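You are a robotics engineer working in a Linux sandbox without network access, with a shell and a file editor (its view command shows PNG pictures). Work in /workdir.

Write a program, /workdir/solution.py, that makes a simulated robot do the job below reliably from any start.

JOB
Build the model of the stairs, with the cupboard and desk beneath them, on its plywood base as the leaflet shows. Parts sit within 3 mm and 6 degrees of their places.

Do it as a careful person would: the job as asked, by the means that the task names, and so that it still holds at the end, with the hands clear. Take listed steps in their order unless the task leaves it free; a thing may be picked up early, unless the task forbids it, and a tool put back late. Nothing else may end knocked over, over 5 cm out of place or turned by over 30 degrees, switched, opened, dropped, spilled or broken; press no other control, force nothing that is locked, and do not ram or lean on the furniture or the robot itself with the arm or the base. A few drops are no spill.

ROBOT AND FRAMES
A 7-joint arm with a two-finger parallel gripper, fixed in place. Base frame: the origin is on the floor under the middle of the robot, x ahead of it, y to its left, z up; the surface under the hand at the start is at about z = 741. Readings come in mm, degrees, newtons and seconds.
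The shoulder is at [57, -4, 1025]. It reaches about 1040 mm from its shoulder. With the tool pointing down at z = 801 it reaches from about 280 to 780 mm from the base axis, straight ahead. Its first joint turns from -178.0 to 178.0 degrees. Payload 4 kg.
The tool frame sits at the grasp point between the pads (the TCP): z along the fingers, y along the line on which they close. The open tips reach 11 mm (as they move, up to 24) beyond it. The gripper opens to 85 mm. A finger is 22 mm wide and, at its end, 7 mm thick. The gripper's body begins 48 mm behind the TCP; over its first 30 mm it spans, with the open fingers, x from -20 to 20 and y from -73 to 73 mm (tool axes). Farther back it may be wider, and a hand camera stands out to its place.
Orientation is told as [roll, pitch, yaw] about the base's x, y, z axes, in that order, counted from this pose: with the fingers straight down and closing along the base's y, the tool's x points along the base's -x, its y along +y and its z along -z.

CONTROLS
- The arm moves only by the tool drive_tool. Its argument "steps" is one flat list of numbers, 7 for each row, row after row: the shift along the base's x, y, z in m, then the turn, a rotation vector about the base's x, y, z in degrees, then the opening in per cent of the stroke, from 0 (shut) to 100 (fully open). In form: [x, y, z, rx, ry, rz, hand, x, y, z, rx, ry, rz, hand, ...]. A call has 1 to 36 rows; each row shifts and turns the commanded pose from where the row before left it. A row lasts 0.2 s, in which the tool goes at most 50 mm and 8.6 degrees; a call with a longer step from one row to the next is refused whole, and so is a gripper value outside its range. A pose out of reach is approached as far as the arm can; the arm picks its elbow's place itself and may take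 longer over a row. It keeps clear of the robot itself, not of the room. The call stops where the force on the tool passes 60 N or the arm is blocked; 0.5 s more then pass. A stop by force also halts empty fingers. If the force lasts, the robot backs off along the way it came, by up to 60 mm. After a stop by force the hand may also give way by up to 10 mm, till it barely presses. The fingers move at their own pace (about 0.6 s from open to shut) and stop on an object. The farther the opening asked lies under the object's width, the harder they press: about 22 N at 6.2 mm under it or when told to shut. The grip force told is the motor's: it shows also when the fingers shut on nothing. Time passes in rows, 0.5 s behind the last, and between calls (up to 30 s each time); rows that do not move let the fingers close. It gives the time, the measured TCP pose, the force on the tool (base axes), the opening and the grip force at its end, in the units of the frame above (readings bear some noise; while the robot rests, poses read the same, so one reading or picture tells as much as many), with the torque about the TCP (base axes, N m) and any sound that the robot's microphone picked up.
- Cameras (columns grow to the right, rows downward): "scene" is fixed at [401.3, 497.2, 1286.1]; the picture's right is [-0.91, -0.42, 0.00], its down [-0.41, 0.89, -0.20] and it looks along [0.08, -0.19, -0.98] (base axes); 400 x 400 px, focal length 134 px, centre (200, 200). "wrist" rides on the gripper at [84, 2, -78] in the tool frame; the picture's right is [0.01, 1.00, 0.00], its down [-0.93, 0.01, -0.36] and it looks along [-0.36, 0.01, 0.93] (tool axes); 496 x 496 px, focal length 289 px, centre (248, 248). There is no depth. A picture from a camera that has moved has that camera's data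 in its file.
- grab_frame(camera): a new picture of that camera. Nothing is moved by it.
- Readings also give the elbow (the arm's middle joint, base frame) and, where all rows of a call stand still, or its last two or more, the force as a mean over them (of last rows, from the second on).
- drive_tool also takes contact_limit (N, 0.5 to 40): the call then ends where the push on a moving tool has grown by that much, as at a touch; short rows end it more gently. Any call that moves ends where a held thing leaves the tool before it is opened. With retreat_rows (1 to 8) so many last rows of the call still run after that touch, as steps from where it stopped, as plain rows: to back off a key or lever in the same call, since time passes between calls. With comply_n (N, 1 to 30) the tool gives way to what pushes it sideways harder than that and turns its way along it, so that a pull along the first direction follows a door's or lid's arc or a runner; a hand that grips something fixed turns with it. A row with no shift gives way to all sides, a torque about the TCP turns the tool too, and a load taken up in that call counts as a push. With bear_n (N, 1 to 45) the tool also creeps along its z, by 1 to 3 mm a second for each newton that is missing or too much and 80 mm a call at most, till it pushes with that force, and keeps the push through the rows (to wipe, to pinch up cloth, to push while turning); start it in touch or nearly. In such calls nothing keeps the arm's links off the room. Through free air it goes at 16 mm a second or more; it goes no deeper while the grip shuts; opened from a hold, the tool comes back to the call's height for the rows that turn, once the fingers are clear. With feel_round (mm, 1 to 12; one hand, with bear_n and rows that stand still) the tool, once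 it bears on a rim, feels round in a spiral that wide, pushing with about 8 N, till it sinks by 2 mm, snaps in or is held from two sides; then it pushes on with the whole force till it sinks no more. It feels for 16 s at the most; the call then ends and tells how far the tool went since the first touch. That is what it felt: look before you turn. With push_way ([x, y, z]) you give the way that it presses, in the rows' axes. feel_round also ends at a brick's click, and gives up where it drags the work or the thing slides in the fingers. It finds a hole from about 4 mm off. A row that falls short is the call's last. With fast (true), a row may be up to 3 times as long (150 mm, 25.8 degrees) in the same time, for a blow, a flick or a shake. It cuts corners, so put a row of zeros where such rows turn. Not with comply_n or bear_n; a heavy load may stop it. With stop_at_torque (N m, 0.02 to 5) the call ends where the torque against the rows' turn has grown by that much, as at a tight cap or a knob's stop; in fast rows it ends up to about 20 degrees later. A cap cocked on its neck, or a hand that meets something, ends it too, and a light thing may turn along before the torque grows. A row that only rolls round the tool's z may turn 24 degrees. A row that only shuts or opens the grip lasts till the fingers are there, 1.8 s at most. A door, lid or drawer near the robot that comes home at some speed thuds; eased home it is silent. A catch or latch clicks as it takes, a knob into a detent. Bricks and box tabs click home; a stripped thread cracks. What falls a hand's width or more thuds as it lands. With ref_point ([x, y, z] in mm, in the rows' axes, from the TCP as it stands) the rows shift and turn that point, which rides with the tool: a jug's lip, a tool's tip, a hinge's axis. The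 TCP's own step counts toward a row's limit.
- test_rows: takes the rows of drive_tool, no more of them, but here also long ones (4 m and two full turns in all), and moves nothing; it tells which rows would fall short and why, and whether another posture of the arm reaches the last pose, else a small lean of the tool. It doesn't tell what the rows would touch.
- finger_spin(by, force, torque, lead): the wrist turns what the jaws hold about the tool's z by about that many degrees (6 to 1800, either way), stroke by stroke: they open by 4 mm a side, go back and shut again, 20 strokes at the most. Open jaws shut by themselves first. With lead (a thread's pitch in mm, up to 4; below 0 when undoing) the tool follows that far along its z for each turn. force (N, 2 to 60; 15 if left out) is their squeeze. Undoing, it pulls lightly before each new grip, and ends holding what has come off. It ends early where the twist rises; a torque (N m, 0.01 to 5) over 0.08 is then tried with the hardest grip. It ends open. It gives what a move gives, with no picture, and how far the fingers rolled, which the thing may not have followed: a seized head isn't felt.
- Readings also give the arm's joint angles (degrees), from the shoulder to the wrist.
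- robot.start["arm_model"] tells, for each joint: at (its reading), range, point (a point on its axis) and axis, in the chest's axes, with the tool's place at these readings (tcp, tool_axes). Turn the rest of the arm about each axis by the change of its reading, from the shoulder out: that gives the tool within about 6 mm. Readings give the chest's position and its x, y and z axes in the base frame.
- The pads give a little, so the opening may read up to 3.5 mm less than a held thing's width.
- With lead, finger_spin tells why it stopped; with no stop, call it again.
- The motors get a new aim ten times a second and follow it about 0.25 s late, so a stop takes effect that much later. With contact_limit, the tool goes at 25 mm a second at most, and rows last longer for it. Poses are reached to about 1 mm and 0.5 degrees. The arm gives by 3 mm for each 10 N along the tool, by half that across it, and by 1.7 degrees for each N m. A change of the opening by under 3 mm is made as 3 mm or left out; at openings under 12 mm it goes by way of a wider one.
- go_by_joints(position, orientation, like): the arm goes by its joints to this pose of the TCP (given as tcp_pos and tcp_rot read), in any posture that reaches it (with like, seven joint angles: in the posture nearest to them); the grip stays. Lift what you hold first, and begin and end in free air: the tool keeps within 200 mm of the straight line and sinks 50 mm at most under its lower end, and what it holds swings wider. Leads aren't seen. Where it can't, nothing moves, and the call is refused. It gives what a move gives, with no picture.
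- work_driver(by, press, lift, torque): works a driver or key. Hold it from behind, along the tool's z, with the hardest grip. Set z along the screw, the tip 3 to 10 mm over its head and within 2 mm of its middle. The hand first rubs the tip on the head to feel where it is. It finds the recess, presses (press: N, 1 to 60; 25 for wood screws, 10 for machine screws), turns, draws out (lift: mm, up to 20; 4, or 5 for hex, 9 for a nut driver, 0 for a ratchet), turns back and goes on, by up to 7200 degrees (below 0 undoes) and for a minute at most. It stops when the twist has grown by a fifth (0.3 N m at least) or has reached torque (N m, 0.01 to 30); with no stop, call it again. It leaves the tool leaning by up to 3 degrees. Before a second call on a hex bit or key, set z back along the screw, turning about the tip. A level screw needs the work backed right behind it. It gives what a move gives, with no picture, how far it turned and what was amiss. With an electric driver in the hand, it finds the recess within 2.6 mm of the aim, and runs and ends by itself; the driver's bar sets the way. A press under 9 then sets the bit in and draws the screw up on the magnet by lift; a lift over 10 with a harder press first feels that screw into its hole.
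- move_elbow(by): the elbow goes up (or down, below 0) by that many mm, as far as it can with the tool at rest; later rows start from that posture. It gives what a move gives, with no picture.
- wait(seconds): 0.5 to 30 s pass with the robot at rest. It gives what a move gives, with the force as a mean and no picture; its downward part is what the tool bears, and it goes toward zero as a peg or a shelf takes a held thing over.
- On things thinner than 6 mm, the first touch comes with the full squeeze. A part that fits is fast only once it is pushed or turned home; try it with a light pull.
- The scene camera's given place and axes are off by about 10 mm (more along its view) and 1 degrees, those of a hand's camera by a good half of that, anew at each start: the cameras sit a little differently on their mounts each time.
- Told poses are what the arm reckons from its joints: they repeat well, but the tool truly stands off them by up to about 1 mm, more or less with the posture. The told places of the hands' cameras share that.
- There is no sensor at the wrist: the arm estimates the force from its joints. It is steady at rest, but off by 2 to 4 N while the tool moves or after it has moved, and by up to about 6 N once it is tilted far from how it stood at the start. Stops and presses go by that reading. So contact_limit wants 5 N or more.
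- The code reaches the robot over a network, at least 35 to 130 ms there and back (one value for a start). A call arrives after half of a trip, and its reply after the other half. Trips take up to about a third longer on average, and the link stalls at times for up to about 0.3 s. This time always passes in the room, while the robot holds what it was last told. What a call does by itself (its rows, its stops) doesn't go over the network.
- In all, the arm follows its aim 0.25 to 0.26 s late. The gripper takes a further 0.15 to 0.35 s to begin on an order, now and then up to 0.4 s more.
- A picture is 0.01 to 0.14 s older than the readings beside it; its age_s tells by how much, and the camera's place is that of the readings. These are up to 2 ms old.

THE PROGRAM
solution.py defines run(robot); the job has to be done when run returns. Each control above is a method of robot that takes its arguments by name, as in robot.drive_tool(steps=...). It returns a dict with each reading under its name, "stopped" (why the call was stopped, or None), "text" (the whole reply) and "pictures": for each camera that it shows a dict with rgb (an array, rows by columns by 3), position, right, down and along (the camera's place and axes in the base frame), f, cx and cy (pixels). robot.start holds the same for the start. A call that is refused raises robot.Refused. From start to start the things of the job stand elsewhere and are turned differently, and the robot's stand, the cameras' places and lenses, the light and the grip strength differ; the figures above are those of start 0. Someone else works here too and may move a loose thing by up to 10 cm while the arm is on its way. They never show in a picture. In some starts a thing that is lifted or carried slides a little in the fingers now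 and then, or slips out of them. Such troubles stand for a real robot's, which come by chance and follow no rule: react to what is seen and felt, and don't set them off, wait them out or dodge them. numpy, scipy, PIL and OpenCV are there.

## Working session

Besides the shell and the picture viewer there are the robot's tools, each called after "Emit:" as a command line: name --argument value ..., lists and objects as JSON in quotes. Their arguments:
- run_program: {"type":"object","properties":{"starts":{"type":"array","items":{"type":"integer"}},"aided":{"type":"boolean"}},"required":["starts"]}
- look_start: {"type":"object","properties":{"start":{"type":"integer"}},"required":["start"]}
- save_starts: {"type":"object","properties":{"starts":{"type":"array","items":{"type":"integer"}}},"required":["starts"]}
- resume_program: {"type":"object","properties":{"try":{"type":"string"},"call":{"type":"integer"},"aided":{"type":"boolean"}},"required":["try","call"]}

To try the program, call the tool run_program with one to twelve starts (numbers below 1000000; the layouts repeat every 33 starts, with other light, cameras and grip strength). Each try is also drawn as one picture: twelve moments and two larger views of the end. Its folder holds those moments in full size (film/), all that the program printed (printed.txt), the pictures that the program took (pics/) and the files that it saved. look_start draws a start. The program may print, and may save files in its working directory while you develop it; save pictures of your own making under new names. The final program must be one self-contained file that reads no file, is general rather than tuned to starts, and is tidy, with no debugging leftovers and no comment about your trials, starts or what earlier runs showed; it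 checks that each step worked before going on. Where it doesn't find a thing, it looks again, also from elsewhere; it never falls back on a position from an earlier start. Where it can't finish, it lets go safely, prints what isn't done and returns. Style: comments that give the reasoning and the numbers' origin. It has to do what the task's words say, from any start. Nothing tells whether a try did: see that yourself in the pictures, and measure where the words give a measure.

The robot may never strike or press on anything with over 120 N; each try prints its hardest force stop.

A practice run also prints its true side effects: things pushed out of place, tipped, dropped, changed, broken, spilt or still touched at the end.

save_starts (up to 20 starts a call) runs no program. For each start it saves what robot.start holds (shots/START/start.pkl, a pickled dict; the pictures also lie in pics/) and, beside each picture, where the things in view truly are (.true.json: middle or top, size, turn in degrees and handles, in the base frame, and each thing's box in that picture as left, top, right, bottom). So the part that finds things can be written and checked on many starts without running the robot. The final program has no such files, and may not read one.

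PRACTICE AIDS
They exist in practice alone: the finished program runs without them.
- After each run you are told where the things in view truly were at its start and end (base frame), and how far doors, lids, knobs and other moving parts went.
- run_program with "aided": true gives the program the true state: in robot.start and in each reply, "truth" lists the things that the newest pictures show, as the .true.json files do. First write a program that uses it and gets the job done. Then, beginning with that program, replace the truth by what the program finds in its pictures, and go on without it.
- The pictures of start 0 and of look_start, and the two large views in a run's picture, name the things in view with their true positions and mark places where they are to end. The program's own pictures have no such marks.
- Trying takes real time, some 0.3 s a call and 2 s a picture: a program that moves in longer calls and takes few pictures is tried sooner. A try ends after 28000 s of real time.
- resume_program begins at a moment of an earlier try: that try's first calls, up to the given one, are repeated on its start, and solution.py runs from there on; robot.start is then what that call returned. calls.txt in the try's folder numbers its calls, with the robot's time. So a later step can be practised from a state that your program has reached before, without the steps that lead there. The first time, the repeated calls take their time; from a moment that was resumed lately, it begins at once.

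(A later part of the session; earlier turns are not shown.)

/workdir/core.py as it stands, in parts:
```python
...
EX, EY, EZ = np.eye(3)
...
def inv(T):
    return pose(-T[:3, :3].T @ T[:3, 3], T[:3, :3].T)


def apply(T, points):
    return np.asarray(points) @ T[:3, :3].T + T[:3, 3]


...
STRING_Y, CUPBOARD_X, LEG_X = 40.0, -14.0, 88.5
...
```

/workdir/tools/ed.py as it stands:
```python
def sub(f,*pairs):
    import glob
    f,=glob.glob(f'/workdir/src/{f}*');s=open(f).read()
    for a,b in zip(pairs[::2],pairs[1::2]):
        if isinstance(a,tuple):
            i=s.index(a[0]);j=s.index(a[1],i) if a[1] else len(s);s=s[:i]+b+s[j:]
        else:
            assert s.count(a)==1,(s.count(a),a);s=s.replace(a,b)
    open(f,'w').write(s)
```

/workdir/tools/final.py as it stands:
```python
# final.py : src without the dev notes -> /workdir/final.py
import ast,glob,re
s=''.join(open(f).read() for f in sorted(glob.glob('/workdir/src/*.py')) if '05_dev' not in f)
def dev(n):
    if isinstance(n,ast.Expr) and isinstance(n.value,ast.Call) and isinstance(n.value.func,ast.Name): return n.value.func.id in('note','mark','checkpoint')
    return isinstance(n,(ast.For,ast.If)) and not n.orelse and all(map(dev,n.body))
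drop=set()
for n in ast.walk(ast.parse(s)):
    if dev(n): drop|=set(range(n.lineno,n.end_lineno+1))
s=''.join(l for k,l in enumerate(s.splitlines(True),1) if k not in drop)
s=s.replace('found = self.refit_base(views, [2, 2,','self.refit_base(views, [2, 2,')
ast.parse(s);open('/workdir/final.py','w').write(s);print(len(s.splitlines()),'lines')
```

```bash
cd /workdir; sed -n 2130,2588p final.py
```

```text
        a millimetre, where r is the part's mean radius (the usual model of sliding with friction).
        """
        shape, T = part.shape, part.pose
        points, centre, spin = apply(T, shape.cloud), apply(T, shape.balance), np.degrees((0.55 * shape.radius) ** -2)
        level = turn(turn_onto(part.kind.up(T), EZ), centre) @ T
        level = shift(z=-room.height(apply(level, shape.corners))) @ level
        others = Room([thing for thing in room.obstacles if thing[0] not in RACKS + [BASE]], self.top)
        least, sunk = min(others.gap(points) - 0.5, 5), min(room.gap(points), 0) - 0.5
        stride, axis = 10 if shape.flat_sided else 5, min(level[:3, :3].T, key=lambda axis: abs(axis[2]))
        for side, share in itertools.product(range(0, 360, 45), (0, -0.6, 0.6, None)):
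            middle = pose(centre) @ turn((bearing(axis) + side) * EZ)
            if share is None and side < 90:
                aside, step = None, turn((10 if side else -10) * EZ)
            elif share is not None and side % 90 == 0:
                aside = share * apply(inv(middle), points)[:, 1].max()
                step = shift(x=stride) @ turn(-stride * aside * spin * EZ)
            elif share == 0 and shape.flat_sided:
                aside, step = None, shift(x=stride)
            else:
                continue
            step, motions, after = middle @ step @ inv(middle), [np.eye(4)], T
            for n in range(1, 6 if share else 19):
                motions, before = motions + [step @ motions[-1]], after
                after = self.settled(shape, motions[-1] @ level)
                if apply(after - before, shape.balance)[2] > 2 or others.gap(apply(after, shape.cloud)) < least:
                    after = step @ before       # it cannot lie down there, but may still be propped up
                    if room.gap(apply(after, shape.cloud)) < sunk:
                        break
                if self.off_mat(after) > self.off_mat(before) + 1:
                    break
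                if n in (2, 3, 4, 6, 9, 13, 18):
                    # Where a part is turned or ends propped up, the outcome is less sure.
                    doubt = (share != 0) + angle_between(part.kind.up(after), EZ) / 10
                    name = round(bearing(middle[:2, 0]) / 45) % 8, share
                    yield Slide(n / 5 + doubt, name, middle, aside, motions, before, after)

    def fingertips(self, way, opening):
        """The tool's poses, with the fingertips at the origin of `way`, in which the hand may nudge; upright first."""
        outward = np.cross(unit((way[:3, 3] - SHOULDER) * (1, 1, 0)), EZ)
        tilts = [outward * a for a in (0, 10, 20, 30, 40)]
        tilts += [way[:3, :3] @ v * a for a in (15, 30, 45) for v in circle(0, 0, 0, 1, 8)]
        return [pose(way[:3, 3]) @ turn(tilt) @ hand_axes(bearing(way[:2, 0]) + quarter) @ shift(z=-tip_reach(opening))
                for tilt in tilts for quarter in (180, 0, 90, 270)]

    def pushes(self, room, part, slide):
        """The strokes that would bring a slide about by pushing on the part's side."""
        fingers, ahead = finger_cloud(NARROW), slide.way[:3, 0]
        if slide.aside is None or part.kind.up(part.pose) @ ahead < -0.15:       # it would ride up
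            return
        local = apply(inv(slide.way) @ part.pose, part.shape.cloud)
        near = local[abs(local[:, 1] - slide.aside) < FINGER_WIDTH / 2]
        edge = near[near[:, 0] < near[:, 0].min() + 4].min(0)
        start = slide.way @ shift(edge[0], slide.aside + np.sign(slide.aside) * FINGER_WIDTH / 2, edge[2])
        foot, way_in = room.height(start[None, :3, 3]), np.vstack([fingers - back * EZ for back in (0, 15, 35)])

        def gap(tool):
            return part.shape.distance(apply(inv(part.pose) @ tool, way_in)).min()
        for tool, height in itertools.product(self.fingertips(start, NARROW), (max(foot - 3, 0), foot + 1.5)):
            tool = shift(z=height - room.height(apply(tool, fingers))) @ tool
            while slack(tool) > 0 and gap(tool) < 2.5:
                tool = pose(-1.5 * ahead) @ tool
            if gap(shift(z=-3) @ tool) > gap(tool) - 1.3:       # fingers that overhang a part would tip it over
                path = [pose((M @ start - start)[:3, 3] + 3.5 * ahead) @ tool for M in slide.motions]
                yield Stroke(NARROW, [tool @ shift(z=-35), tool] + path, False)

    def rolls(self, room, part, slide):
        """The strokes that would roll a post under the fingertips. These slope where the hand has to lean away."""
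        shape, axis = part.shape, part.pose[:3, 2] @ slide.way[:3, :3]
        if shape.flat_sided or slide.aside != 0 or abs(axis[1]) < 0.98:
            return
        radius, height = -shape.distance(shape.balance[None])[0], room.height(slide.way[:3, 3])
        for behind, lean in itertools.product((19, 11, 6, 4), (0, 12, 20, 28, 36, 45)):
            for heading, roll in itertools.product(range(0, 360, 15) if lean else [0], range(0, 360, 45)):
                tool = turn(heading * EZ) @ turn(lean * EY) @ hand_axes(roll)
                x, y, z = apply(tool, FINGERTIPS).T
                dx = -behind - x.min()
                lifts = np.where(abs(x + dx) < radius, np.sqrt(abs(radius ** 2 - (x + dx) ** 2)) - z, -np.inf)
                touch = lifts.argmax()
                sine = (x[touch] + dx) / radius
                if abs(sine) < 0.55 and height + lifts[touch] + z.min() > 3:
                    # The fingers go along with the post, and as far again down their own slope.
                    tool = slide.way @ shift(dx, -y[touch], lifts[touch]) @ tool
                    path = [shift(z=-max(sine, 0) * min(norm(M[:3, 3]), behind + 2)) @ M @ M @ tool
                            for M in slide.motions]
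                    yield Stroke(NARROW, [shift(z=25) @ tool] + path, True)

    def drags(self, room, part, slide):
        """The strokes that would bring a slide about by pressing on a low, level part.

        It follows because the pads grip better than the mat. To turn it, both fingers have to press, and far apart.
        """
        shape, ahead, top = part.shape, slide.way[:3, 0], apply(part.pose, part.shape.corners)[:, 2].max()
        if slide.aside or top > self.top[2, 3] + 36 or angle_between(part.kind.up(part.pose), EZ) > 9:
            return
        turns = slide.motions[1][0, 0] < 0.999
        if not shape.flat_sided and not turns and abs(part.pose[:3, 2] @ ahead) < 0.5:       # it would roll
            return
        for opening in (66, 36) if turns else (NARROW,):
            fingers = finger_cloud(opening)
            for tool, offset in itertools.product(self.fingertips(slide.way, opening), (0, 6, 12)):
                if slack(tool) < -15:
                    continue
                tips = apply(tool, fingers)
                tips = tips[tips[:, 2] < tips[:, 2].min() + 0.6]
                dx, dy, _ = slide.way[:3, 3] - tips.mean(0) + offset * ahead
                tool = shift(dx, dy, top - tips[:, 2].min()) @ tool
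                for _ in range(8):
                    gaps = shape.distance(apply(inv(part.pose) @ tool, fingers))
                    tool = shift(z=-np.clip(gaps.min(), 0, 2 * shape.flat_sided)) @ tool
                if not turns or np.ptp(fingers[gaps < gaps.min() + 0.8, 1]) > opening:
                    yield Stroke(opening, [shift(z=25) @ tool] + [M @ tool for M in slide.motions], True)

    def plan_nudge(self, part, surely):
        """The best slide and its stroke, or None. Unless it has to help surely, it need only give room or reach."""
        room, clearance, best = self.room([part]), self.clearances(self.blockers([part])), (np.inf, None)
        grip_cost = functools.partial(self.grip_cost, part, onward=self.any_prospect(part), room=room)

        def outlook(slide):
            if surely:        # best if it is enough even when it falls a step short
                cost = grip_cost(slide.after)
                return cost if np.isinf(cost) else np.clip(grip_cost(slide.before), cost, cost + 3)
            strain = abs(norm((slide.after[:3, 3] - SHOULDER)[:2]) - 550) / 20
            free = clearance(apply(inv(self.top) @ slide.after, part.shape.corners)[None, :, :2])
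            return 2 + strain + 20 * ramp(free, 60, 0).mean()

        def is_free(stroke):
            return all(slack(T) > 0 and room.gap(apply(T, finger_cloud(stroke.opening))) > 0.5 and room.arm_gap(T) > 1
                       for T in stroke.path[1:] + stroke.path[:1])
        for slide in sorted(self.slides(room, part), key=lambda slide: slide.cost):
            for presses, strokes in ((True, self.drags), (True, self.rolls), (False, self.pushes)):
                # A part that is pressed on follows more truly than one that is pushed.
                cost = slide.cost + 1.5 * (not presses) + self.tries[slide.name, presses] ** 2 * (1 if surely else 4)
                stroke = cost + 2 < best[0] and next(filter(is_free, strokes(room, part, slide)), None)
                if stroke:
                    best = min(best, (cost + outlook(slide), (slide, stroke)), key=lambda option: option[0])
        return best[1]

    def nudge(self, part, surely=True):
        """Push or drag a part to where it can be gripped. False if there is no way to."""
        arm, plan = self.arm, self.plan_nudge(part, surely)
        if plan is None:
            return False
        (slide, (opening, (above, start, *path), presses)), self.handled = plan, part
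        self.tries[slide.name, presses] += 1
        arm.set_grip(opening)
        self.travel(above)
        self.remeasure(part, [arm.view()])
        if presses:
            arm.drive(straight(above, shift(z=-6) @ start, 2), contact_limit=5)
        else:
            arm.drive(straight(above, start, 5), contact_limit=8)
        short = (arm.tool - start)[2, 3]
        if short < 2.5:
            press = shift(z=presses * (short - 2.5))       # some 6 N
            arm.drive([press @ T for T in [start] * presses + path], contact_limit=15)
        clear = pose((0, 0, 5) if presses else -4 * slide.way[:3, 0]) @ arm.aim
        arm.glide([arm.aim, clear, clear, pose((above - start)[:3, 3]) @ clear])
        part.pose = slide.after
        self.find_again(part)
        return True


# ----------------------------------------------------------------------------
# Building.
# ----------------------------------------------------------------------------

def is_small(part, off):
    """Whether an offset from a part's place lies well inside the job's 3 mm and 6 degrees."""
    if part.kind is TREADS:         # till its post is in, it can swing on its pin as far as the next riser lets it
        off = turn(-np.clip(bearing(off[:2, 0]), -8, 8) * EZ, STRING_Y * EY) @ off
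    angle = norm(turn_between(np.eye(4), off)) if part.shape.flat_sided else angle_between(off[:3, 2], EZ)
    return norm(apply(off, part.shape.centre) - part.shape.centre) < 2.5 and angle < 4


def leant(part, angle):
    """A stair part's pose in the model frame when the strings lean in their slots by an angle about x.

    The treads stay level and go along with the strings' steps; the posts lean about half as much.
    """
    x, y, z = part.place[:3, 3]
    if part.kind in STRINGS:
        return turn(angle * EX, (x, y, z)) @ part.place
    height = np.interp(x, STEP_X, STEP_Z)
    own = (part.kind is not TREADS) * EX / 2 - (part.kind is RAILS) * EZ * RISE / RUN
    return shift(0, -np.radians(angle) * height, 1) @ turn(angle * own, (x, y, height)) @ part.place


class Builder(Nudger):

    def sight(self, part, view):
        """The model frame as this view shows it, so that the arm's and the camera's errors cancel."""
        members = [(BASE, np.eye(4))] + [(p.shape, inv(self.base) @ p.pose) for p in self.parts if p.fitted]
        found = fit(Group(members), self.base, [view], [1.5, 1.5, 0.3, 0.05, 0.05, 0.4], self.base @ part.place,
                    self.blockers(), (4, 2.5, 1.5, 1.5))
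        return found.pose

    def swung(self, tread, view, model):
        """How far a tread's free hole is off the string's under it: till its post is in, it swings on its pin."""
        T, pivot = model @ inv(self.base) @ tread.pose, model @ tread.place @ shift(y=STRING_Y)
        freedom, blockers = [0.3, 0.3, 0.05, 0.05, 0.05, 3], self.blockers([tread])
        fits = [(fit(TREAD, turn(angle * EZ, pivot[:3, 3]) @ T, [view], freedom, pivot, blockers), angle)
                for angle in range(-9, 10, 3)]
        found, _ = max(fits, key=lambda tried: tried[0].support - abs(tried[1]) / 100)
        # From a hand that holds a post sideways, the tread shows flat on or not at all. Then its last pose stands.
        if found.count > FEW_POINTS:
            if found.support < 0.8 * self.least_support(tread):
                raise Trouble("the tread does not lie where the post has to go")
            if found.support > 0.6 * TREADS.clear:
                tread.pose = self.base @ inv(model) @ found.pose
        off = apply(inv(self.base @ tread.place) @ tread.pose, -STRING_Y * EY)[:2] + (0, STRING_Y)
        return off

    def seat(self, part, plan):
        """Lower the held part onto its pins or into its slots. Where it stops high, lift it, look and aim anew."""
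        arm, entry, model = self.arm, part.kind.entry, self.base
        place, home = part.place @ part.release @ plan.place.twin, min(entry / 3, 3)

        def tool_at(height, aside=(0, 0)):
            return model @ shift(*aside, height) @ place @ inv(self.in_hand)

        def height():
            self.check_hold()
            return (inv(model) @ arm.tool @ self.in_hand - place)[2, 3]
        # A tread goes down half a millimetre from the next riser, so a part arrives beside its way if that is roomier.
        room, cloud = self.room(), self.load()
        aside = max(itertools.product((0, -7, 7), repeat=2),
                    key=lambda aside: min(room.hand_gap(tool_at(entry + 16, aside), cloud), 8) - norm(aside) / 7)
        self.carry(tool_at(entry + 16, aside) @ self.in_hand)
        for attempt in range(4):
            view = self.measure_held()
            model = self.sight(part, view)
            mouth = np.zeros(2) if part.shape.flat_sided else self.swung(part.mates[0], view, model)
            arm.glide([tool_at(entry + 3, mouth)])
            self.check_hold()
            if attempt == 0:          # the first look is from too high up to go by
                continue
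            path = []
            if mouth.any():
                # The tenon enters the tread and then brings it round over the string's hole.
                path = straight(arm.aim, tool_at(entry - 3, mouth), 1.5)
                path += straight(path[-1], tool_at(entry - 4.5), 2) + [tool_at(entry - 4.5)]
            arm.drive(path + straight(path[-1] if path else arm.aim, tool_at(-7), 1.5), contact_limit=6)
            # Slots leave 0.3 mm a side, which is about as true as the arm lands. A steady push
            # comes before feeling round, for on a pin that has entered, that drags the string along.
            for search in ({}, {"feel_round": 2}):
                if height() > home:
                    arm.drive([arm.aim] * (2 if search else 7), bear_n=part.kind.push, push_way=[0, 0, -1], **search)
                    arm.aim = arm.tool
            if height() < home:
                return self.let_go(plan.place.opening)
            arm.glide([shift(z=max(entry - height(), 0) + 3) @ arm.aim])
        raise Trouble(f"the {part.kind.name} does not go in")

    def judge(self, part, T):
        """Take it that a part is at pose T. It counts as fitted if that is its place and its mates are in."""
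        goal = self.base @ part.place
        T = part.kind.nearest_twin(T, goal)
        part.fitted = is_small(part, inv(goal) @ T) and all(mate.fitted for mate in part.mates)
        part.pose = goal if part.fitted and part.kind is not TREADS else T
        return part.fitted

    def inspect(self, part):
        """See that the part is in its place. If the first glance leaves a doubt, look from all round.

        For the handrail it always does: it shows only the lower end.
        """
        view = self.arm.view()
        model, blockers = self.sight(part, view), self.blockers([part])
        found = fit(part.shape, model @ part.place, [view], [1, 1, 1, 1, 1, 2], blockers=blockers)
        plain = found.support > 0.8 * part.kind.clear and part.kind is not RAILS
        if plain and self.judge(part, self.base @ inv(model) @ found.pose):
            return
        with self.warily(part):
            views = self.look_round(apply(model @ part.place, part.shape.centre), 150 + part.shape.radius)
        score, T = polish(part.shape, model @ part.place, views, blockers)
        if score < 0.65 * part.kind.clear:
            raise Trouble(f"the {part.kind.name} is not to be seen in its place")
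        if not self.judge(part, T):
            self.review()
            raise Replan(f"the {part.kind.name} does not sit in its place")

    def check_lean(self, views):
        """The strings can tip by 7 degrees in their slots and stay so. If the wall string is hidden, treads tell."""
        stairs = [p for p in self.parts if p.fitted and p.kind in (*STRINGS, TREADS, BALUSTERS, NEWELS, RAILS)]
        if all(p.shape.flat_sided for p in stairs):         # only the posts tie the open string to the rest
            stairs = [p for p in stairs if p.kind is not OPEN_STRINGS]

        def support(angle):
            things, blockers = [(p.shape, self.base @ leant(p, angle)) for p in stairs], self.blockers(stairs)
            fits = [fit(shape, T, views, [0.5] * 6, None, blockers + [t for t in things if t[1] is not T], (2.5, 1.5))
                    for shape, T in things]
            return sum(f.support * f.count for f in fits) / (1 + sum(f.count for f in fits))
        supports = {angle: support(angle) for angle in (0, -7, -6, 6, 7)}
        angle = max(supports, key=supports.get)
        if supports[angle] > supports[0] + 0.15:
            for part in stairs:
                part.pose, part.fitted = self.base @ leant(part, angle), False

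    def review(self):
        """Look the model over, for a fall or a hard try may have upset a part that was in its place."""
        with self.warily():
            views = self.look_model_over()
        self.check_lean(views)
        vouched = set()       # what bears a part that is seen in its place has to be in its own
        for part in [p for p in self.parts[::-1] if p.fitted]:
            blockers, least = self.blockers([part]), 0.65 * part.kind.clear
            found = fit(part.shape, part.pose, views, [1, 1, 1, 1, 1, 2], blockers=blockers)
            off = inv(self.base @ part.place) @ found.pose
            # Much is hidden by now, so a part has to be seen plainly to be off, or to be gone.
            if part in vouched or found.count > 80 and found.support >= least and is_small(part, off):
                vouched.update(mate for mate in part.mates if mate.kind not in STRINGS)
            elif found.count > 80:
                score, T = polish(part.shape, part.pose, views, blockers)
                if score > max(least, min(found.support, least) + 0.1):
                    self.judge(part, T)
                elif found.support < least / 2:
                    self.find_again(part)
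                    self.judge(part, part.pose)

    def straighten(self, part):
        """Right a string that leans in its slots without lifting it, for others may rest on it. Else False."""
        arm, off = self.arm, inv(self.base @ part.place) @ part.pose
        if norm(off[:3, 3]) > 4 or norm(turn_between(np.eye(4), off)) > 12:
            return False
        along = [p for p in self.loose()[::-1] if norm((p.pose - self.base @ p.place)[:3, 3]) < 35]
        treads, room = [p for p in along if part in p.mates], self.room(along)
        laden = any(part in p.mates and (p.fitted or p in along) for p in self.parts)
        if self.tries.total() > 1 and not laden:
            return False
        for handle in treads * (part.kind is WALL_STRINGS) + [part]:       # a tread brings it along by its pin
            place = self.base @ handle.place
            plan = best_plan(handle.kind, self.holds(handle, handle.pose), self.holds(handle, place, room))
            if plan:
                self.pick(handle, plan)
                tool = handle.kind.nearest_twin(place, handle.pose) @ inv(self.in_hand)
                arm.drive(straight(arm.aim, tool, 2) + straight(tool, shift(z=-5) @ tool, 1.5), contact_limit=10)
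                self.let_go(plan.pick.opening)
                for other in along[::-1]:     # what leant with it has come back with it, as far as a look bears out
                    self.judge(other, self.base @ other.place)
                self.review()
                return True
        if laden:
            raise Stuck(f"the {part.kind.name} leans where the hand cannot right it")
        return False

    def alike(self, part):
        """The loose parts that can stand in for a part. One that lies on the model or on another has to go first."""
        def on_top(p):
            points = apply(p.pose, p.shape.skin)
            return in_sight(points, points[0] - 1e4 * EZ, self.things([p])).mean() < 0.9
        loose = [p for p in self.loose() if p.kind is part.kind]
        return list(filter(on_top, loose)) or loose

    def choose(self, part):
        """Let the like part that is easiest to get at be this one. Gives its plan, or None."""
        final = self.final_holds(part)
        plans = [(best_plan(p.kind, self.holds(p, p.pose), final), p) for p in self.alike(part)]
        plan, best = min(plans, key=lambda option: option[0].cost if option[0] else np.inf)
        part.pose, best.pose = best.pose, part.pose
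        return plan

    def bring_within_reach(self, part):
        """For a part that no grip takes straight to its place. Moves that surely help come before those that may."""
        moves = [self.regrip, self.nudge, self.clear_way, functools.partial(self.nudge, surely=False)]
        moves.insert(3 if self.tries.total() > 2 else 4, self.make_room)
        for move, T in itertools.product(moves, [p.pose for p in self.alike(part)]):
            other = next(p for p in self.parts if p.pose is T)
            part.pose, other.pose = other.pose, part.pose
            if move(part):
                return
        raise Stuck(f"the {part.kind.name} lies where the hand cannot take it")

    def strays(self, part):
        """Loose parts of other kinds that lie on the model and have to come off it first, the highest first."""
        def place(p):
            return apply(inv(self.base) @ p.pose, p.shape.centre)
        loose = [p for p in self.loose() if p.kind is not part.kind]
        return sorted((p for p in loose if (abs(place(p)) < BASE.high)[:2].all()), key=lambda p: -place(p)[2])

    def work_on(self, part):
        """Fit a part, or do the next thing that has to be done before it can be taken."""
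        if not self.alike(part):
            self.find_again(part)
        if part.kind in STRINGS and self.straighten(part) or any(self.regrip(stray) for stray in self.strays(part)):
            return
        plan = self.choose(part)
        if plan:
            self.pick(part, plan)
            self.seat(part, plan)
            self.inspect(part)
        else:
            self.bring_within_reach(part)

    def recover(self, part):
        """After trouble: put back what is held, find the part that was in work, and see to the model."""
        at_model = BASE.distance(apply(inv(self.base), self.arm.tool[None, :3, 3]) * (1, 1, 0))[0] < 100
        if self.held is not None:
            self.put_back()
        lost = part if self.handled is None or self.handled.fitted else self.handled
        self.find_again(lost)
        self.judge(lost, lost.pose)
        if at_model:
            self.review()

    def build(self):
        """Work on the first part that is not in its place, till a last look finds them all in."""
        turns, trouble, current = collections.Counter(), None, None
        for part in iter(lambda: next((p for p in self.parts if not p.fitted), None), None):
            turns[part] += 1
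            if part is not current:
                current, self.tries, self.misses = part, collections.Counter(), 0
            if turns[part] > 24:
                raise Stuck(f"the {part.kind.name} could not be fitted")
            try:
                if trouble is None or isinstance(trouble, Replan):
                    self.work_on(part)
                else:
                    self.recover(part)
                trouble = None
                if all(p.fitted for p in self.parts):
                    self.review()
            except Trouble as error:
                print(f"Trouble: {error}.")
                trouble = error
                if isinstance(error, Stuck):      # a fresh look or a tighter grip may help, but not many
                    turns[part], self.misses = turns[part] + 5, 0

    def stand_clear(self):
        """Let go of whatever is still held and take the hand away from the work."""
        if self.held is not None:
            self.put_back()
        if self.base is not None:
            self.rise()

    def prepare(self):
        self.find_base()
        self.unknown = UNSEEN
        self.calibrate()
        views = self.overview()
        self.find_leaflet(views)
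        self.find_parts(views)
        for part in self.parts:
            if part.pose is None:
                with contextlib.suppress(Trouble):      # it may come to light as others are taken away
                    self.find_again(part)
        self.unknown = []


def run(robot):
    builder = Builder(robot, leaflet_steps())
    try:
        builder.prepare()
        builder.build()
    except (Trouble, robot.Refused) as error:
        print(f"Stopped: {error}.")
    finally:
        builder.stand_clear()
    missing = [part.kind.name for part in builder.parts if not part.fitted]
    print(f"Not done; still to be fitted: {', '.join(missing)}." if missing else "All parts are seen in their places.")
```

```bash
cd /workdir/tools; python3 - <<'E'
from ed import sub
sub('90', '''        off = apply(inv(self.base @ tread.place) @ tread.pose, -STRING_Y * EY)[:2] + (0, STRING_Y)
        return off
''', '''        return apply(inv(self.base @ tread.place) @ tread.pose, -STRING_Y * EY)[:2] + (0, STRING_Y)
''')
E
cd ..; cat src/*.py > core.py; python3 tools/final.py; awk 'length>120' final.py; python3 -W error -c "import final"; grep -n -i "open(\|truth\|pickle\|imwrite\|note(\|mark(\|checkpoint" final.py; grep -n -i "#.*\b\(start [0-9]\|trial\|run [0-9]\|earlier\)" final.py; cp final.py solution.py; cp final.py final_043.py; rm -rf runs/*/pics
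```

```text
2588 lines
1085:        self.note(robot.start)
1090:    def note(self, reply):
1118:            self.note(self.robot.drive_tool(steps=np.ravel(rows[first:first + 36]).tolist(), **options))
1146:                self.note(self.robot.go_by_joints(position=T[:3, 3].tolist(), like=list(map(float, posture(T)[0])),
1478:                arm.note(arm.robot.move_elbow(by=float(sunk)))Traceback (most recent call last):
  File "<stdin>", line 2, in <module>
  File "/workdir/tools/ed.py", line 8, in sub
    assert s.count(a)==1,(s.count(a),a);s=s.replace(a,b)
           ^^^^^^^^^^^^^
AssertionError: (0, '        off = apply(inv(self.base @ tread.place) @ tread.pose, -STRING_Y * EY)[:2] + (0, STRING_Y)\n        return off\n')
```

Emit:
run_program --starts '[200,201,202,203,204,205,206,207,208,209]'

```text
start 200: the program ran to its end; ended at 1339 s after 632 calls; force stops 0; side effects: none; picture: runs/043_start200/film.png
truly, at the start (base frame, mm): model cupboard middle [169.0, 835.0, 773.0], turned -179.0 degrees; model desk leg middle [50.0, 506.0, 772.0], turned -44.0 degrees; model desk well middle [-55.0, 774.0, 752.0], turned 22.0 degrees; model desk lid middle [-78.0, 602.0, 758.0], turned -38.0 degrees; wall string middle [115.0, 655.0, 830.0], turned -126.0 degrees; open string middle [72.0, 665.0, 824.0], turned -122.0 degrees; stair tread middle [423.0, 330.0, 758.0], turned 35.0 degrees; newel post middle [494.0, 184.0, 804.0], turned -36.0 degrees; stair tread middle [557.0, 242.0, 758.0], turned 68.0 degrees; baluster middle [429.0, 231.0, 798.0], turned -36.0 degrees; stair tread middle [501.0, 402.0, 758.0], turned 42.0 degrees; baluster middle [461.0, 207.0, 798.0], turned -36.0 degrees; stair tread middle [590.0, 326.0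, 758.0], turned 47.0 degrees; baluster middle [358.0, 282.0, 798.0], turned -36.0 degrees; stair tread middle [527.0, 473.0, 758.0], turned 60.0 degrees; baluster middle [526.0, 160.0, 798.0], turned -36.0 degrees
truly, at the end (base frame, mm): model cupboard middle [296.0, 549.0, 791.0], turned -36.0 degrees; model desk leg middle [373.0, 494.0, 782.0], turned -36.0 degrees; model desk well middle [344.0, 515.0, 810.0], turned -36.0 degrees; model desk lid middle [342.0, 513.0, 812.0], turned -36.0 degrees; wall string middle [325.0, 578.0, 837.0], turned -36.0 degrees; open string middle [278.0, 513.0, 834.0], turned -36.0 degrees; stair tread middle [219.0, 606.0, 786.0], turned -36.0 degrees; newel post middle [357.0, 456.0, 956.0], turned -72.0 degrees; stair tread middle [316.0, 535.0, 864.0], turned -36.0 degrees; baluster middle [325.0, 479.0, 924.0], turned 24.0 degrees; stair tread middle [251.0, 582.0, 812.0], turned -36.0 degrees; baluster middle [260.0, 526.0, 872.0], turned 24.0 degrees; stair tread middle [284.0, 559.0, 838.0], turned -36.0 degrees; baluster middle [292.0, 503.0, 898.0], turned 9.0 degrees; stair tread middle [348.0, 511.0, 890.0], turned -36.0 degrees; baluster middle [228.0, 549.0, 846.0], turned 24.0 degrees
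Trouble: the open string slipped out of the fingers.
Trouble: the newel post slipped out of the fingers.
Trouble: the newel post lies a little otherwise than it seemed to.
All parts are seen in their places.

start 201: the program ran to its end; ended at 1215 s after 564 calls; force stops 0; side effects: none; picture: runs/043_start201/film.png
truly, at the start (base frame, mm): model cupboard middle [437.0, 553.0, 770.0], turned -31.0 degrees; model desk leg middle [178.0, 468.0, 769.0], turned -25.0 degrees; model desk well middle [122.0, 734.0, 749.0], turned 67.0 degrees; model desk lid middle [363.0, 792.0, 745.0], turned -112.0 degrees; wall string middle [210.0, 623.0, 827.0], turned 40.0 degrees; open string middle [269.0, 584.0, 823.0], turned 34.0 degrees; stair tread middle [487.0, 211.0, 755.0], turned 51.0 degrees; newel post middle [473.0, 62.0, 801.0], turned -50.0 degrees; stair tread middle [562.0, 82.0, 755.0], turned 45.0 degrees; baluster middle [447.0, 93.0, 795.0], turned -50.0 degrees; stair tread middle [552.0, 249.0, 755.0], turned 35.0 degrees; baluster middle [420.0, 125.0, 795.0], turned -50.0 degrees; stair tread middle [631.0, 134.0, 755.0], turned 38.0 degrees; baluster middle [391.0, 160.0, 795.0], turned -50.0 degrees; stair tread middle [605.0, 295.0, 755.0], turned 33.0 degrees; baluster middle [525.0, 1.0, 795.0], turned -50.0 degrees
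truly, at the end (base frame, mm): model cupboard middle [396.0, 433.0, 788.0], turned -50.0 degrees; model desk leg middle [456.0, 362.0, 779.0], turned -50.0 degrees; model desk well middle [434.0, 388.0, 807.0], turned 130.0 degrees; model desk lid middle [432.0, 386.0, 809.0], turned -50.0 degrees; wall string middle [430.0, 455.0, 834.0], turned -50.0 degrees; open string middle [369.0, 403.0, 831.0], turned -50.0 degrees; stair tread middle [462.0, 354.0, 913.0], turned -50.0 degrees; newel post middle [431.0, 328.0, 953.0], turned -20.0 degrees; stair tread middle [385.0, 446.0, 835.0], turned -50.0 degrees; baluster middle [406.0, 359.0, 921.0], turned 10.0 degrees; stair tread middle [333.0, 507.0, 783.0], turned -50.0 degrees; baluster middle [354.0, 420.0, 869.0], turned -35.0 degrees; stair tread middle [411.0, 415.0, 861.0], turned -50.0 degrees; baluster middle [328.0, 451.0, 843.0], turned -35.0 degrees; stair tread middle [359.0, 477.0, 809.0], turned -50.0 degrees; baluster middle [380.0, 389.0, 895.0], turned 9.0 degrees
Trouble: the cupboard is not where it was.
All parts are seen in their places.

start 202: the program ran to its end; ended at 1313 s after 615 calls; force stops 0; side effects: none; picture: runs/043_start202/film.png
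truly, at the start (base frame, mm): model cupboard middle [791.0, 471.0, 765.0], turned 68.0 degrees; model desk leg middle [354.0, 260.0, 764.0], turned -79.0 degrees; model desk well middle [619.0, 439.0, 744.0], turned -101.0 degrees; model desk lid middle [367.0, 447.0, 750.0], turned -127.0 degrees; wall string middle [538.0, 292.0, 822.0], turned 2.0 degrees; open string middle [536.0, 347.0, 819.0], turned 2.0 degrees; stair tread middle [475.0, -95.0, 746.0], turned 4.0 degrees; newel post middle [389.0, -127.0, 796.0], turned -88.0 degrees; stair tread middle [494.0, -306.0, 750.0], turned 2.0 degrees; baluster middle [391.0, -215.0, 790.0], turned -88.0 degrees; stair tread middle [556.0, -141.0, 750.0], turned -1.0 degrees; baluster middle [392.0, -255.0, 790.0], turned -88.0 degrees; stair tread middle [575.0, -296.0, 750.0], turned 10.0 degrees; baluster middle [390.0, -173.0, 790.0], turned -88.0 degrees; stair tread middle [638.0, -137.0, 750.0], turned 19.0 degrees; baluster middle [395.0, -335.0, 790.0], turned -88.0 degrees
truly, at the end (base frame, mm): model cupboard middle [563.0, 84.0, 784.0], turned -88.0 degrees; model desk leg middle [566.0, -11.0, 775.0], turned -88.0 degrees; model desk well middle [565.0, 24.0, 803.0], turned -89.0 degrees; model desk lid middle [563.0, 24.0, 805.0], turned -89.0 degrees; wall string middle [604.0, 79.0, 829.0], turned -88.0 degrees; open string middle [524.0, 77.0, 826.0], turned -89.0 degrees; stair tread middle [562.0, 140.0, 804.0], turned -88.0 degrees; newel post middle [526.0, -21.0, 948.0], turned -57.0 degrees; stair tread middle [566.0, -20.0, 908.0], turned 92.0 degrees; baluster middle [522.0, 138.0, 838.0], turned -58.0 degrees; stair tread middle [561.0, 180.0, 778.0], turned -88.0 degrees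; baluster middle [525.0, 18.0, 916.0], turned -28.0 degrees; stair tread middle [563.0, 100.0, 830.0], turned -88.0 degrees; baluster middle [524.0, 58.0, 890.0], turned -44.0 degrees; stair tread middle [565.0, 20.0, 882.0], turned -88.0 degrees; baluster middle [523.0, 98.0, 864.0], turned -29.0 degrees
Trouble: the cupboard slipped out of the fingers.
Trouble: the tread slipped out of the fingers.
Trouble: the handrail does not sit in its place.
All parts are seen in their places.

start 203: the program ran to its end; ended at 1303 s after 573 calls; force stops 0; side effects: none; picture: runs/043_start203/film.png
truly, at the start (base frame, mm): model cupboard middle [167.0, 731.0, 772.0], turned -138.0 degrees; model desk leg middle [76.0, 387.0, 771.0], turned -22.0 degrees; model desk well middle [77.0, 644.0, 751.0], turned -129.0 degrees; model desk lid middle [-24.0, 518.0, 756.0], turned -107.0 degrees; wall string middle [185.0, 541.0, 828.0], turned -127.0 degrees; open string middle [114.0, 579.0, 823.0], turned -126.0 degrees; stair tread middle [496.0, 215.0, 757.0], turned 68.0 degrees; newel post middle [488.0, 109.0, 802.0], turned -37.0 degrees; stair tread middle [600.0, 131.0, 757.0], turned 40.0 degrees; baluster middle [418.0, 162.0, 796.0], turned -37.0 degrees; stair tread middle [565.0, 279.0, 757.0], turned 59.0 degrees; baluster middle [455.0, 134.0, 796.0], turned -37.0 degrees; stair tread middle [645.0, 171.0, 757.0], turned 39.0 degrees; baluster middle [552.0, 60.0, 796.0], turned -37.0 degrees; stair tread middle [596.0, 347.0, 757.0], turned 67.0 degrees; baluster middle [584.0, 36.0, 796.0], turned -37.0 degrees
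truly, at the end (base frame, mm): model cupboard middle [363.0, 430.0, 790.0], turned -38.0 degrees; model desk leg middle [438.0, 373.0, 781.0], turned 143.0 degrees; model desk lid middle [408.0, 391.0, 811.0], turned -37.0 degrees; wall string middle [393.0, 458.0, 835.0], turned -37.0 degrees; open string middle [344.0, 395.0, 833.0], turned -37.0 degrees; stair tread middle [319.0, 464.0, 811.0], turned -37.0 degrees; newel post middle [422.0, 335.0, 954.0], turned 8.0 degrees; stair tread middle [287.0, 489.0, 785.0], turned -37.0 degrees; baluster middle [295.0, 432.0, 844.0], turned -7.0 degrees; stair tread middle [351.0, 440.0, 837.0], turned -37.0 degrees; baluster middle [390.0, 359.0, 922.0], turned 22.0 degrees; stair tread middle [446.0, 367.0, 915.0], turned -37.0 degrees; baluster middle [358.0, 383.0, 896.0], turned 22.0 degrees; stair tread middle [415.0, 391.0, 889.0], turned -37.0 degrees; baluster middle [327.0, 408.0, 870.0], turned 7.0 degrees; stair tread middle [382.0, 416.0, 863.0], turned -37.0 degrees
Trouble: the desk lid slipped out of the fingers.
All parts are seen in their places.

start 204: the program ran to its end; ended at 1283 s after 602 calls; force stops 0; side effects: none; picture: runs/043_start204/film.png
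truly, at the start (base frame, mm): model cupboard middle [145.0, 490.0, 759.0], turned -92.0 degrees; model desk leg middle [204.0, 435.0, 758.0], turned -37.0 degrees; model desk well middle [143.0, 689.0, 738.0], turned 127.0 degrees; model desk lid middle [83.0, 584.0, 744.0], turned 118.0 degrees; wall string middle [259.0, 622.0, 815.0], turned 48.0 degrees; open string middle [300.0, 586.0, 813.0], turned 48.0 degrees; stair tread middle [582.0, 223.0, 744.0], turned 53.0 degrees; newel post middle [628.0, 78.0, 789.0], turned -42.0 degrees; stair tread middle [692.0, 108.0, 742.0], turned 47.0 degrees; baluster middle [537.0, 159.0, 783.0], turned -42.0 degrees; stair tread middle [659.0, 295.0, 744.0], turned 45.0 degrees; stair tread middle [724.0, 168.0, 744.0], turned 42.0 degrees; baluster middle [503.0, 190.0, 783.0], turned -42.0 degrees; stair tread middle [708.0, 422.0, 734.0], turned 62.0 degrees; baluster middle [658.0, 51.0, 783.0], turned -42.0 degrees; stair tread middle [771.0, 229.0, 744.0], turned 47.0 degrees
truly, at the end (base frame, mm): model cupboard middle [469.0, 461.0, 777.0], turned -42.0 degrees; model desk leg middle [539.0, 398.0, 768.0], turned -42.0 degrees; model desk lid middle [511.0, 420.0, 798.0], turned -42.0 degrees; wall string middle [501.0, 487.0, 822.0], turned -42.0 degrees; open string middle [447.0, 427.0, 820.0], turned -42.0 degrees; stair tread middle [398.0, 525.0, 772.0], turned -42.0 degrees; newel post middle [520.0, 362.0, 941.0], turned 4.0 degrees; stair tread middle [547.0, 392.0, 902.0], turned -42.0 degrees; baluster middle [460.0, 416.0, 883.0], turned 18.0 degrees; stair tread middle [427.0, 499.0, 798.0], turned -42.0 degrees; baluster middle [490.0, 388.0, 909.0], turned 119.0 degrees; stair tread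 middle [457.0, 472.0, 824.0], turned -42.0 degrees; baluster middle [401.0, 469.0, 831.0], turned -12.0 degrees; stair tread middle [517.0, 418.0, 876.0], turned 138.0 degrees; baluster middle [430.0, 442.0, 857.0], turned 18.0 degrees; stair tread middle [487.0, 445.0, 850.0], turned 138.0 degrees
Trouble: the baluster slipped out of the fingers.
All parts are seen in their places.

start 205: the program ran to its end; ended at 1129 s after 527 calls; force stops 0; side effects: none; picture: runs/043_start205/film.png
truly, at the start (base frame, mm): model cupboard middle [213.0, 852.0, 762.0], turned -75.0 degrees; model desk leg middle [30.0, 499.0, 761.0], turned -70.0 degrees; model desk well middle [33.0, 765.0, 741.0], turned -105.0 degrees; model desk lid middle [-93.0, 693.0, 743.0], turned 125.0 degrees; wall string middle [127.0, 637.0, 819.0], turned -134.0 degrees; open string middle [69.0, 668.0, 813.0], turned -137.0 degrees; stair tread middle [360.0, 267.0, 744.0], turned 56.0 degrees; newel post middle [464.0, 89.0, 792.0], turned -44.0 degrees; stair tread middle [500.0, 186.0, 747.0], turned 46.0 degrees; baluster middle [377.0, 172.0, 786.0], turned -44.0 degrees; stair tread middle [455.0, 320.0, 747.0], turned 41.0 degrees; baluster middle [314.0, 233.0, 786.0], turned -44.0 degrees; stair tread middle [570.0, 237.0, 747.0], turned 42.0 degrees; baluster middle [435.0, 117.0, 786.0], turned -44.0 degrees; stair tread middle [523.0, 380.0, 747.0], turned 39.0 degrees; baluster middle [406.0, 144.0, 786.0], turned -44.0 degrees
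truly, at the end (base frame, mm): model cupboard middle [291.0, 506.0, 780.0], turned -44.0 degrees; model desk leg middle [359.0, 440.0, 771.0], turned -44.0 degrees; model desk well middle [333.0, 465.0, 799.0], turned -44.0 degrees; model desk lid middle [331.0, 463.0, 801.0], turned -44.0 degrees; wall string middle [323.0, 531.0, 826.0], turned -44.0 degrees; open string middle [267.0, 473.0, 823.0], turned -44.0 degrees; stair tread middle [365.0, 434.0, 905.0], turned 136.0 degrees; newel post middle [194.0, 544.0, 814.0], turned 46.0 degrees; stair tread middle [222.0, 573.0, 775.0], turned -44.0 degrees; baluster middle [280.0, 461.0, 886.0], turned 16.0 degrees; stair tread middle [279.0, 517.0, 827.0], turned -44.0 degrees; baluster middle [309.0, 433.0, 912.0], turned 1.0 degrees; stair tread middle [308.0, 489.0, 853.0], turned -44.0 degrees; baluster middle [251.0, 488.0, 860.0], turned 16.0 degrees; stair tread middle [337.0, 462.0, 879.0], turned -44.0 degrees; baluster middle [223.0, 516.0, 834.0], turned -14.0 degrees
Trouble: the desk lid lies a little otherwise than it seemed to.
All parts are seen in their places.

start 206: the program ran to its end; ended at 1077 s after 544 calls; force stops 0; side effects: none; picture: runs/043_start206/film.png
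truly, at the start (base frame, mm): model cupboard middle [355.0, 405.0, 769.0], turned -22.0 degrees; model desk leg middle [463.0, 335.0, 768.0], turned -51.0 degrees; model desk well middle [510.0, 581.0, 748.0], turned -7.0 degrees; model desk lid middle [363.0, 590.0, 744.0], turned 58.0 degrees; wall string middle [526.0, 445.0, 826.0], turned 14.0 degrees; open string middle [539.0, 392.0, 823.0], turned 14.0 degrees; stair tread middle [564.0, -65.0, 754.0], turned 18.0 degrees; newel post middle [501.0, -135.0, 800.0], turned -76.0 degrees; stair tread middle [606.0, -177.0, 754.0], turned 18.0 degrees; baluster middle [491.0, -94.0, 794.0], turned -76.0 degrees; stair tread middle [660.0, -55.0, 754.0], turned 18.0 degrees; baluster middle [481.0, -49.0, 794.0], turned -76.0 degrees; stair tread middle [686.0, -180.0, 754.0], turned 27.0 degrees; baluster middle [520.0, -212.0, 794.0], turned -76.0 degrees; stair tread middle [726.0, -6.0, 754.0], turned 33.0 degrees; baluster middle [529.0, -251.0, 794.0], turned -76.0 degrees
truly, at the end (base frame, mm): model cupboard middle [608.0, 193.0, 787.0], turned -76.0 degrees; model desk leg middle [630.0, 102.0, 778.0], turned -76.0 degrees; model desk lid middle [619.0, 135.0, 808.0], turned -76.0 degrees; wall string middle [648.0, 197.0, 833.0], turned -76.0 degrees; open string middle [570.0, 178.0, 830.0], turned -77.0 degrees; stair tread middle [585.0, 287.0, 782.0], turned -76.0 degrees; newel post middle [593.0, 83.0, 952.0], turned -46.0 degrees; stair tread middle [604.0, 209.0, 834.0], turned -77.0 degrees; baluster middle [584.0, 122.0, 920.0], turned -17.0 degrees; stair tread middle [595.0, 248.0, 808.0], turned -77.0 degrees; baluster middle [565.0, 199.0, 868.0], turned -62.0 degrees; stair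 tread middle [613.0, 170.0, 860.0], turned -77.0 degrees; baluster middle [574.0, 161.0, 894.0], turned -17.0 degrees; stair tread middle [632.0, 92.0, 912.0], turned -77.0 degrees; baluster middle [556.0, 239.0, 842.0], turned -32.0 degrees; stair tread middle [623.0, 131.0, 886.0], turned -77.0 degrees
Trouble: the wall string does not sit in its place.
All parts are seen in their places.

start 207: the program ran to its end; ended at 1009 s after 502 calls; force stops 0; side effects: none; picture: runs/043_start207/film.png
truly, at the start (base frame, mm): model cupboard middle [236.0, 695.0, 778.0], turned 138.0 degrees; model desk leg middle [140.0, 433.0, 777.0], turned -77.0 degrees; model desk well middle [138.0, 742.0, 757.0], turned -102.0 degrees; model desk lid middle [34.0, 660.0, 753.0], turned 152.0 degrees; wall string middle [270.0, 562.0, 835.0], turned -136.0 degrees; open string middle [222.0, 608.0, 832.0], turned -141.0 degrees; stair tread middle [485.0, 220.0, 760.0], turned 60.0 degrees; newel post middle [592.0, 5.0, 808.0], turned -46.0 degrees; stair tread middle [590.0, 153.0, 763.0], turned 45.0 degrees; baluster middle [508.0, 91.0, 802.0], turned -46.0 degrees; stair tread middle [580.0, 254.0, 763.0], turned 39.0 degrees; baluster middle [536.0, 63.0, 802.0], turned -46.0 degrees; stair tread middle [680.0, 162.0, 763.0], turned 57.0 degrees; baluster middle [446.0, 154.0, 802.0], turned -46.0 degrees; stair tread middle [651.0, 311.0, 763.0], turned 39.0 degrees; baluster middle [479.0, 121.0, 802.0], turned -46.0 degrees
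truly, at the end (base frame, mm): model cupboard middle [431.0, 427.0, 796.0], turned -46.0 degrees; model desk leg middle [497.0, 360.0, 787.0], turned -46.0 degrees; model desk lid middle [470.0, 383.0, 817.0], turned -46.0 degrees; wall string middle [464.0, 451.0, 842.0], turned -46.0 degrees; open string middle [407.0, 395.0, 839.0], turned -46.0 degrees; stair tread middle [420.0, 439.0, 843.0], turned -46.0 degrees; newel post middle [335.0, 468.0, 830.0], turned 73.0 degrees; stair tread middle [364.0, 496.0, 791.0], turned -46.0 degrees; baluster middle [391.0, 411.0, 876.0], turned -15.0 degrees; stair tread middle [448.0, 410.0, 869.0], turned -46.0 degrees; baluster middle [447.0, 354.0, 928.0], turned 10.0 degrees; stair tread middle [475.0, 382.0, 895.0], turned -46.0 degrees; baluster middle [419.0, 382.0, 902.0], turned -15.0 degrees; stair tread middle [392.0, 467.0, 817.0], turned -46.0 degrees; baluster middle [363.0, 439.0, 850.0], turned -15.0 degrees; stair tread middle [504.0, 353.0, 921.0], turned -45.0 degrees
All parts are seen in their places.

start 208: the program ran to its end; ended at 1014 s after 500 calls; force stops 0; side effects: none; picture: runs/043_start208/film.png
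truly, at the start (base frame, mm): model cupboard middle [360.0, 706.0, 776.0], turned -130.0 degrees; model desk leg middle [305.0, 408.0, 775.0], turned -107.0 degrees; model desk well middle [255.0, 673.0, 755.0], turned -102.0 degrees; model desk lid middle [162.0, 538.0, 760.0], turned -165.0 degrees; wall string middle [387.0, 530.0, 833.0], turned -148.0 degrees; open string middle [358.0, 577.0, 830.0], turned -148.0 degrees; stair tread middle [561.0, 110.0, 761.0], turned 15.0 degrees; newel post middle [539.0, -15.0, 807.0], turned -58.0 degrees; stair tread middle [650.0, 11.0, 761.0], turned 15.0 degrees; baluster middle [518.0, 19.0, 801.0], turned -58.0 degrees; stair tread middle [627.0, 162.0, 761.0], turned 38.0 degrees; baluster middle [471.0, 94.0, 801.0], turned -58.0 degrees; stair tread middle [706.0, 61.0, 761.0], turned 31.0 degrees; baluster middle [560.0, -49.0, 801.0], turned -58.0 degrees; stair tread middle [773.0, 241.0, 751.0], turned 41.0 degrees; baluster middle [495.0, 55.0, 801.0], turned -58.0 degrees
truly, at the end (base frame, mm): model cupboard middle [515.0, 363.0, 794.0], turned -58.0 degrees; model desk leg middle [565.0, 284.0, 785.0], turned -58.0 degrees; model desk lid middle [544.0, 312.0, 815.0], turned -58.0 degrees; wall string middle [552.0, 380.0, 840.0], turned -58.0 degrees; open string middle [484.0, 337.0, 837.0], turned -58.0 degrees; stair tread middle [464.0, 445.0, 789.0], turned -58.0 degrees; newel post middle [431.0, 424.0, 829.0], turned 31.0 degrees; stair tread middle [486.0, 411.0, 815.0], turned -58.0 degrees; baluster middle [515.0, 288.0, 927.0], turned 2.0 degrees; stair tread middle [528.0, 343.0, 867.0], turned -58.0 degrees; baluster middle [451.0, 390.0, 849.0], turned -43.0 degrees; stair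 tread middle [507.0, 377.0, 841.0], turned -58.0 degrees; baluster middle [494.0, 322.0, 901.0], turned 2.0 degrees; stair tread middle [570.0, 275.0, 919.0], turned 122.0 degrees; baluster middle [473.0, 356.0, 875.0], turned -28.0 degrees; stair tread middle [549.0, 309.0, 893.0], turned -58.0 degrees
All parts are seen in their places.

start 209: the program ran to its end; ended at 1169 s after 543 calls; force stops 0; side effects: none; picture: runs/043_start209/film.png
truly, at the start (base frame, mm): model cupboard middle [278.0, 621.0, 764.0], turned 31.0 degrees; model desk leg middle [263.0, 386.0, 763.0], turned -66.0 degrees; model desk well middle [196.0, 583.0, 743.0], turned -46.0 degrees; model desk lid middle [137.0, 523.0, 749.0], turned -57.0 degrees; wall string middle [316.0, 543.0, 821.0], turned 33.0 degrees; open string middle [350.0, 487.0, 818.0], turned 27.0 degrees; stair tread middle [513.0, 66.0, 749.0], turned 39.0 degrees; newel post middle [505.0, -46.0, 795.0], turned -57.0 degrees; stair tread middle [605.0, -49.0, 749.0], turned 39.0 degrees; baluster middle [484.0, -13.0, 789.0], turned -57.0 degrees; stair tread middle [593.0, 108.0, 749.0], turned 22.0 degrees; baluster middle [436.0, 61.0, 789.0], turned -57.0 degrees; stair tread middle [681.0, 9.0, 749.0], turned 38.0 degrees; baluster middle [527.0, -80.0, 789.0], turned -57.0 degrees; stair tread middle [646.0, 175.0, 749.0], turned 29.0 degrees; baluster middle [461.0, 23.0, 789.0], turned -57.0 degrees
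truly, at the end (base frame, mm): model cupboard middle [476.0, 332.0, 782.0], turned -57.0 degrees; model desk leg middle [527.0, 252.0, 773.0], turned -57.0 degrees; model desk well middle [508.0, 282.0, 801.0], turned -57.0 degrees; model desk lid middle [505.0, 280.0, 803.0], turned -57.0 degrees; wall string middle [513.0, 349.0, 828.0], turned -57.0 degrees; open string middle [445.0, 305.0, 825.0], turned -57.0 degrees; stair tread middle [532.0, 245.0, 907.0], turned -57.0 degrees; newel post middle [498.0, 223.0, 947.0], turned -12.0 degrees; stair tread middle [467.0, 346.0, 829.0], turned -57.0 degrees; baluster middle [477.0, 257.0, 915.0], turned 3.0 degrees; stair tread middle [488.0, 312.0, 855.0], turned -57.0 degrees; baluster middle [433.0, 324.0, 863.0], turned -27.0 degrees; stair tread middle [510.0, 278.0, 881.0], turned -57.0 degrees; baluster middle [455.0, 290.0, 889.0], turned 3.0 degrees; stair tread middle [424.0, 413.0, 777.0], turned -57.0 degrees; baluster middle [411.0, 357.0, 837.0], turned -27.0 degrees
All parts are seen in their places.
```

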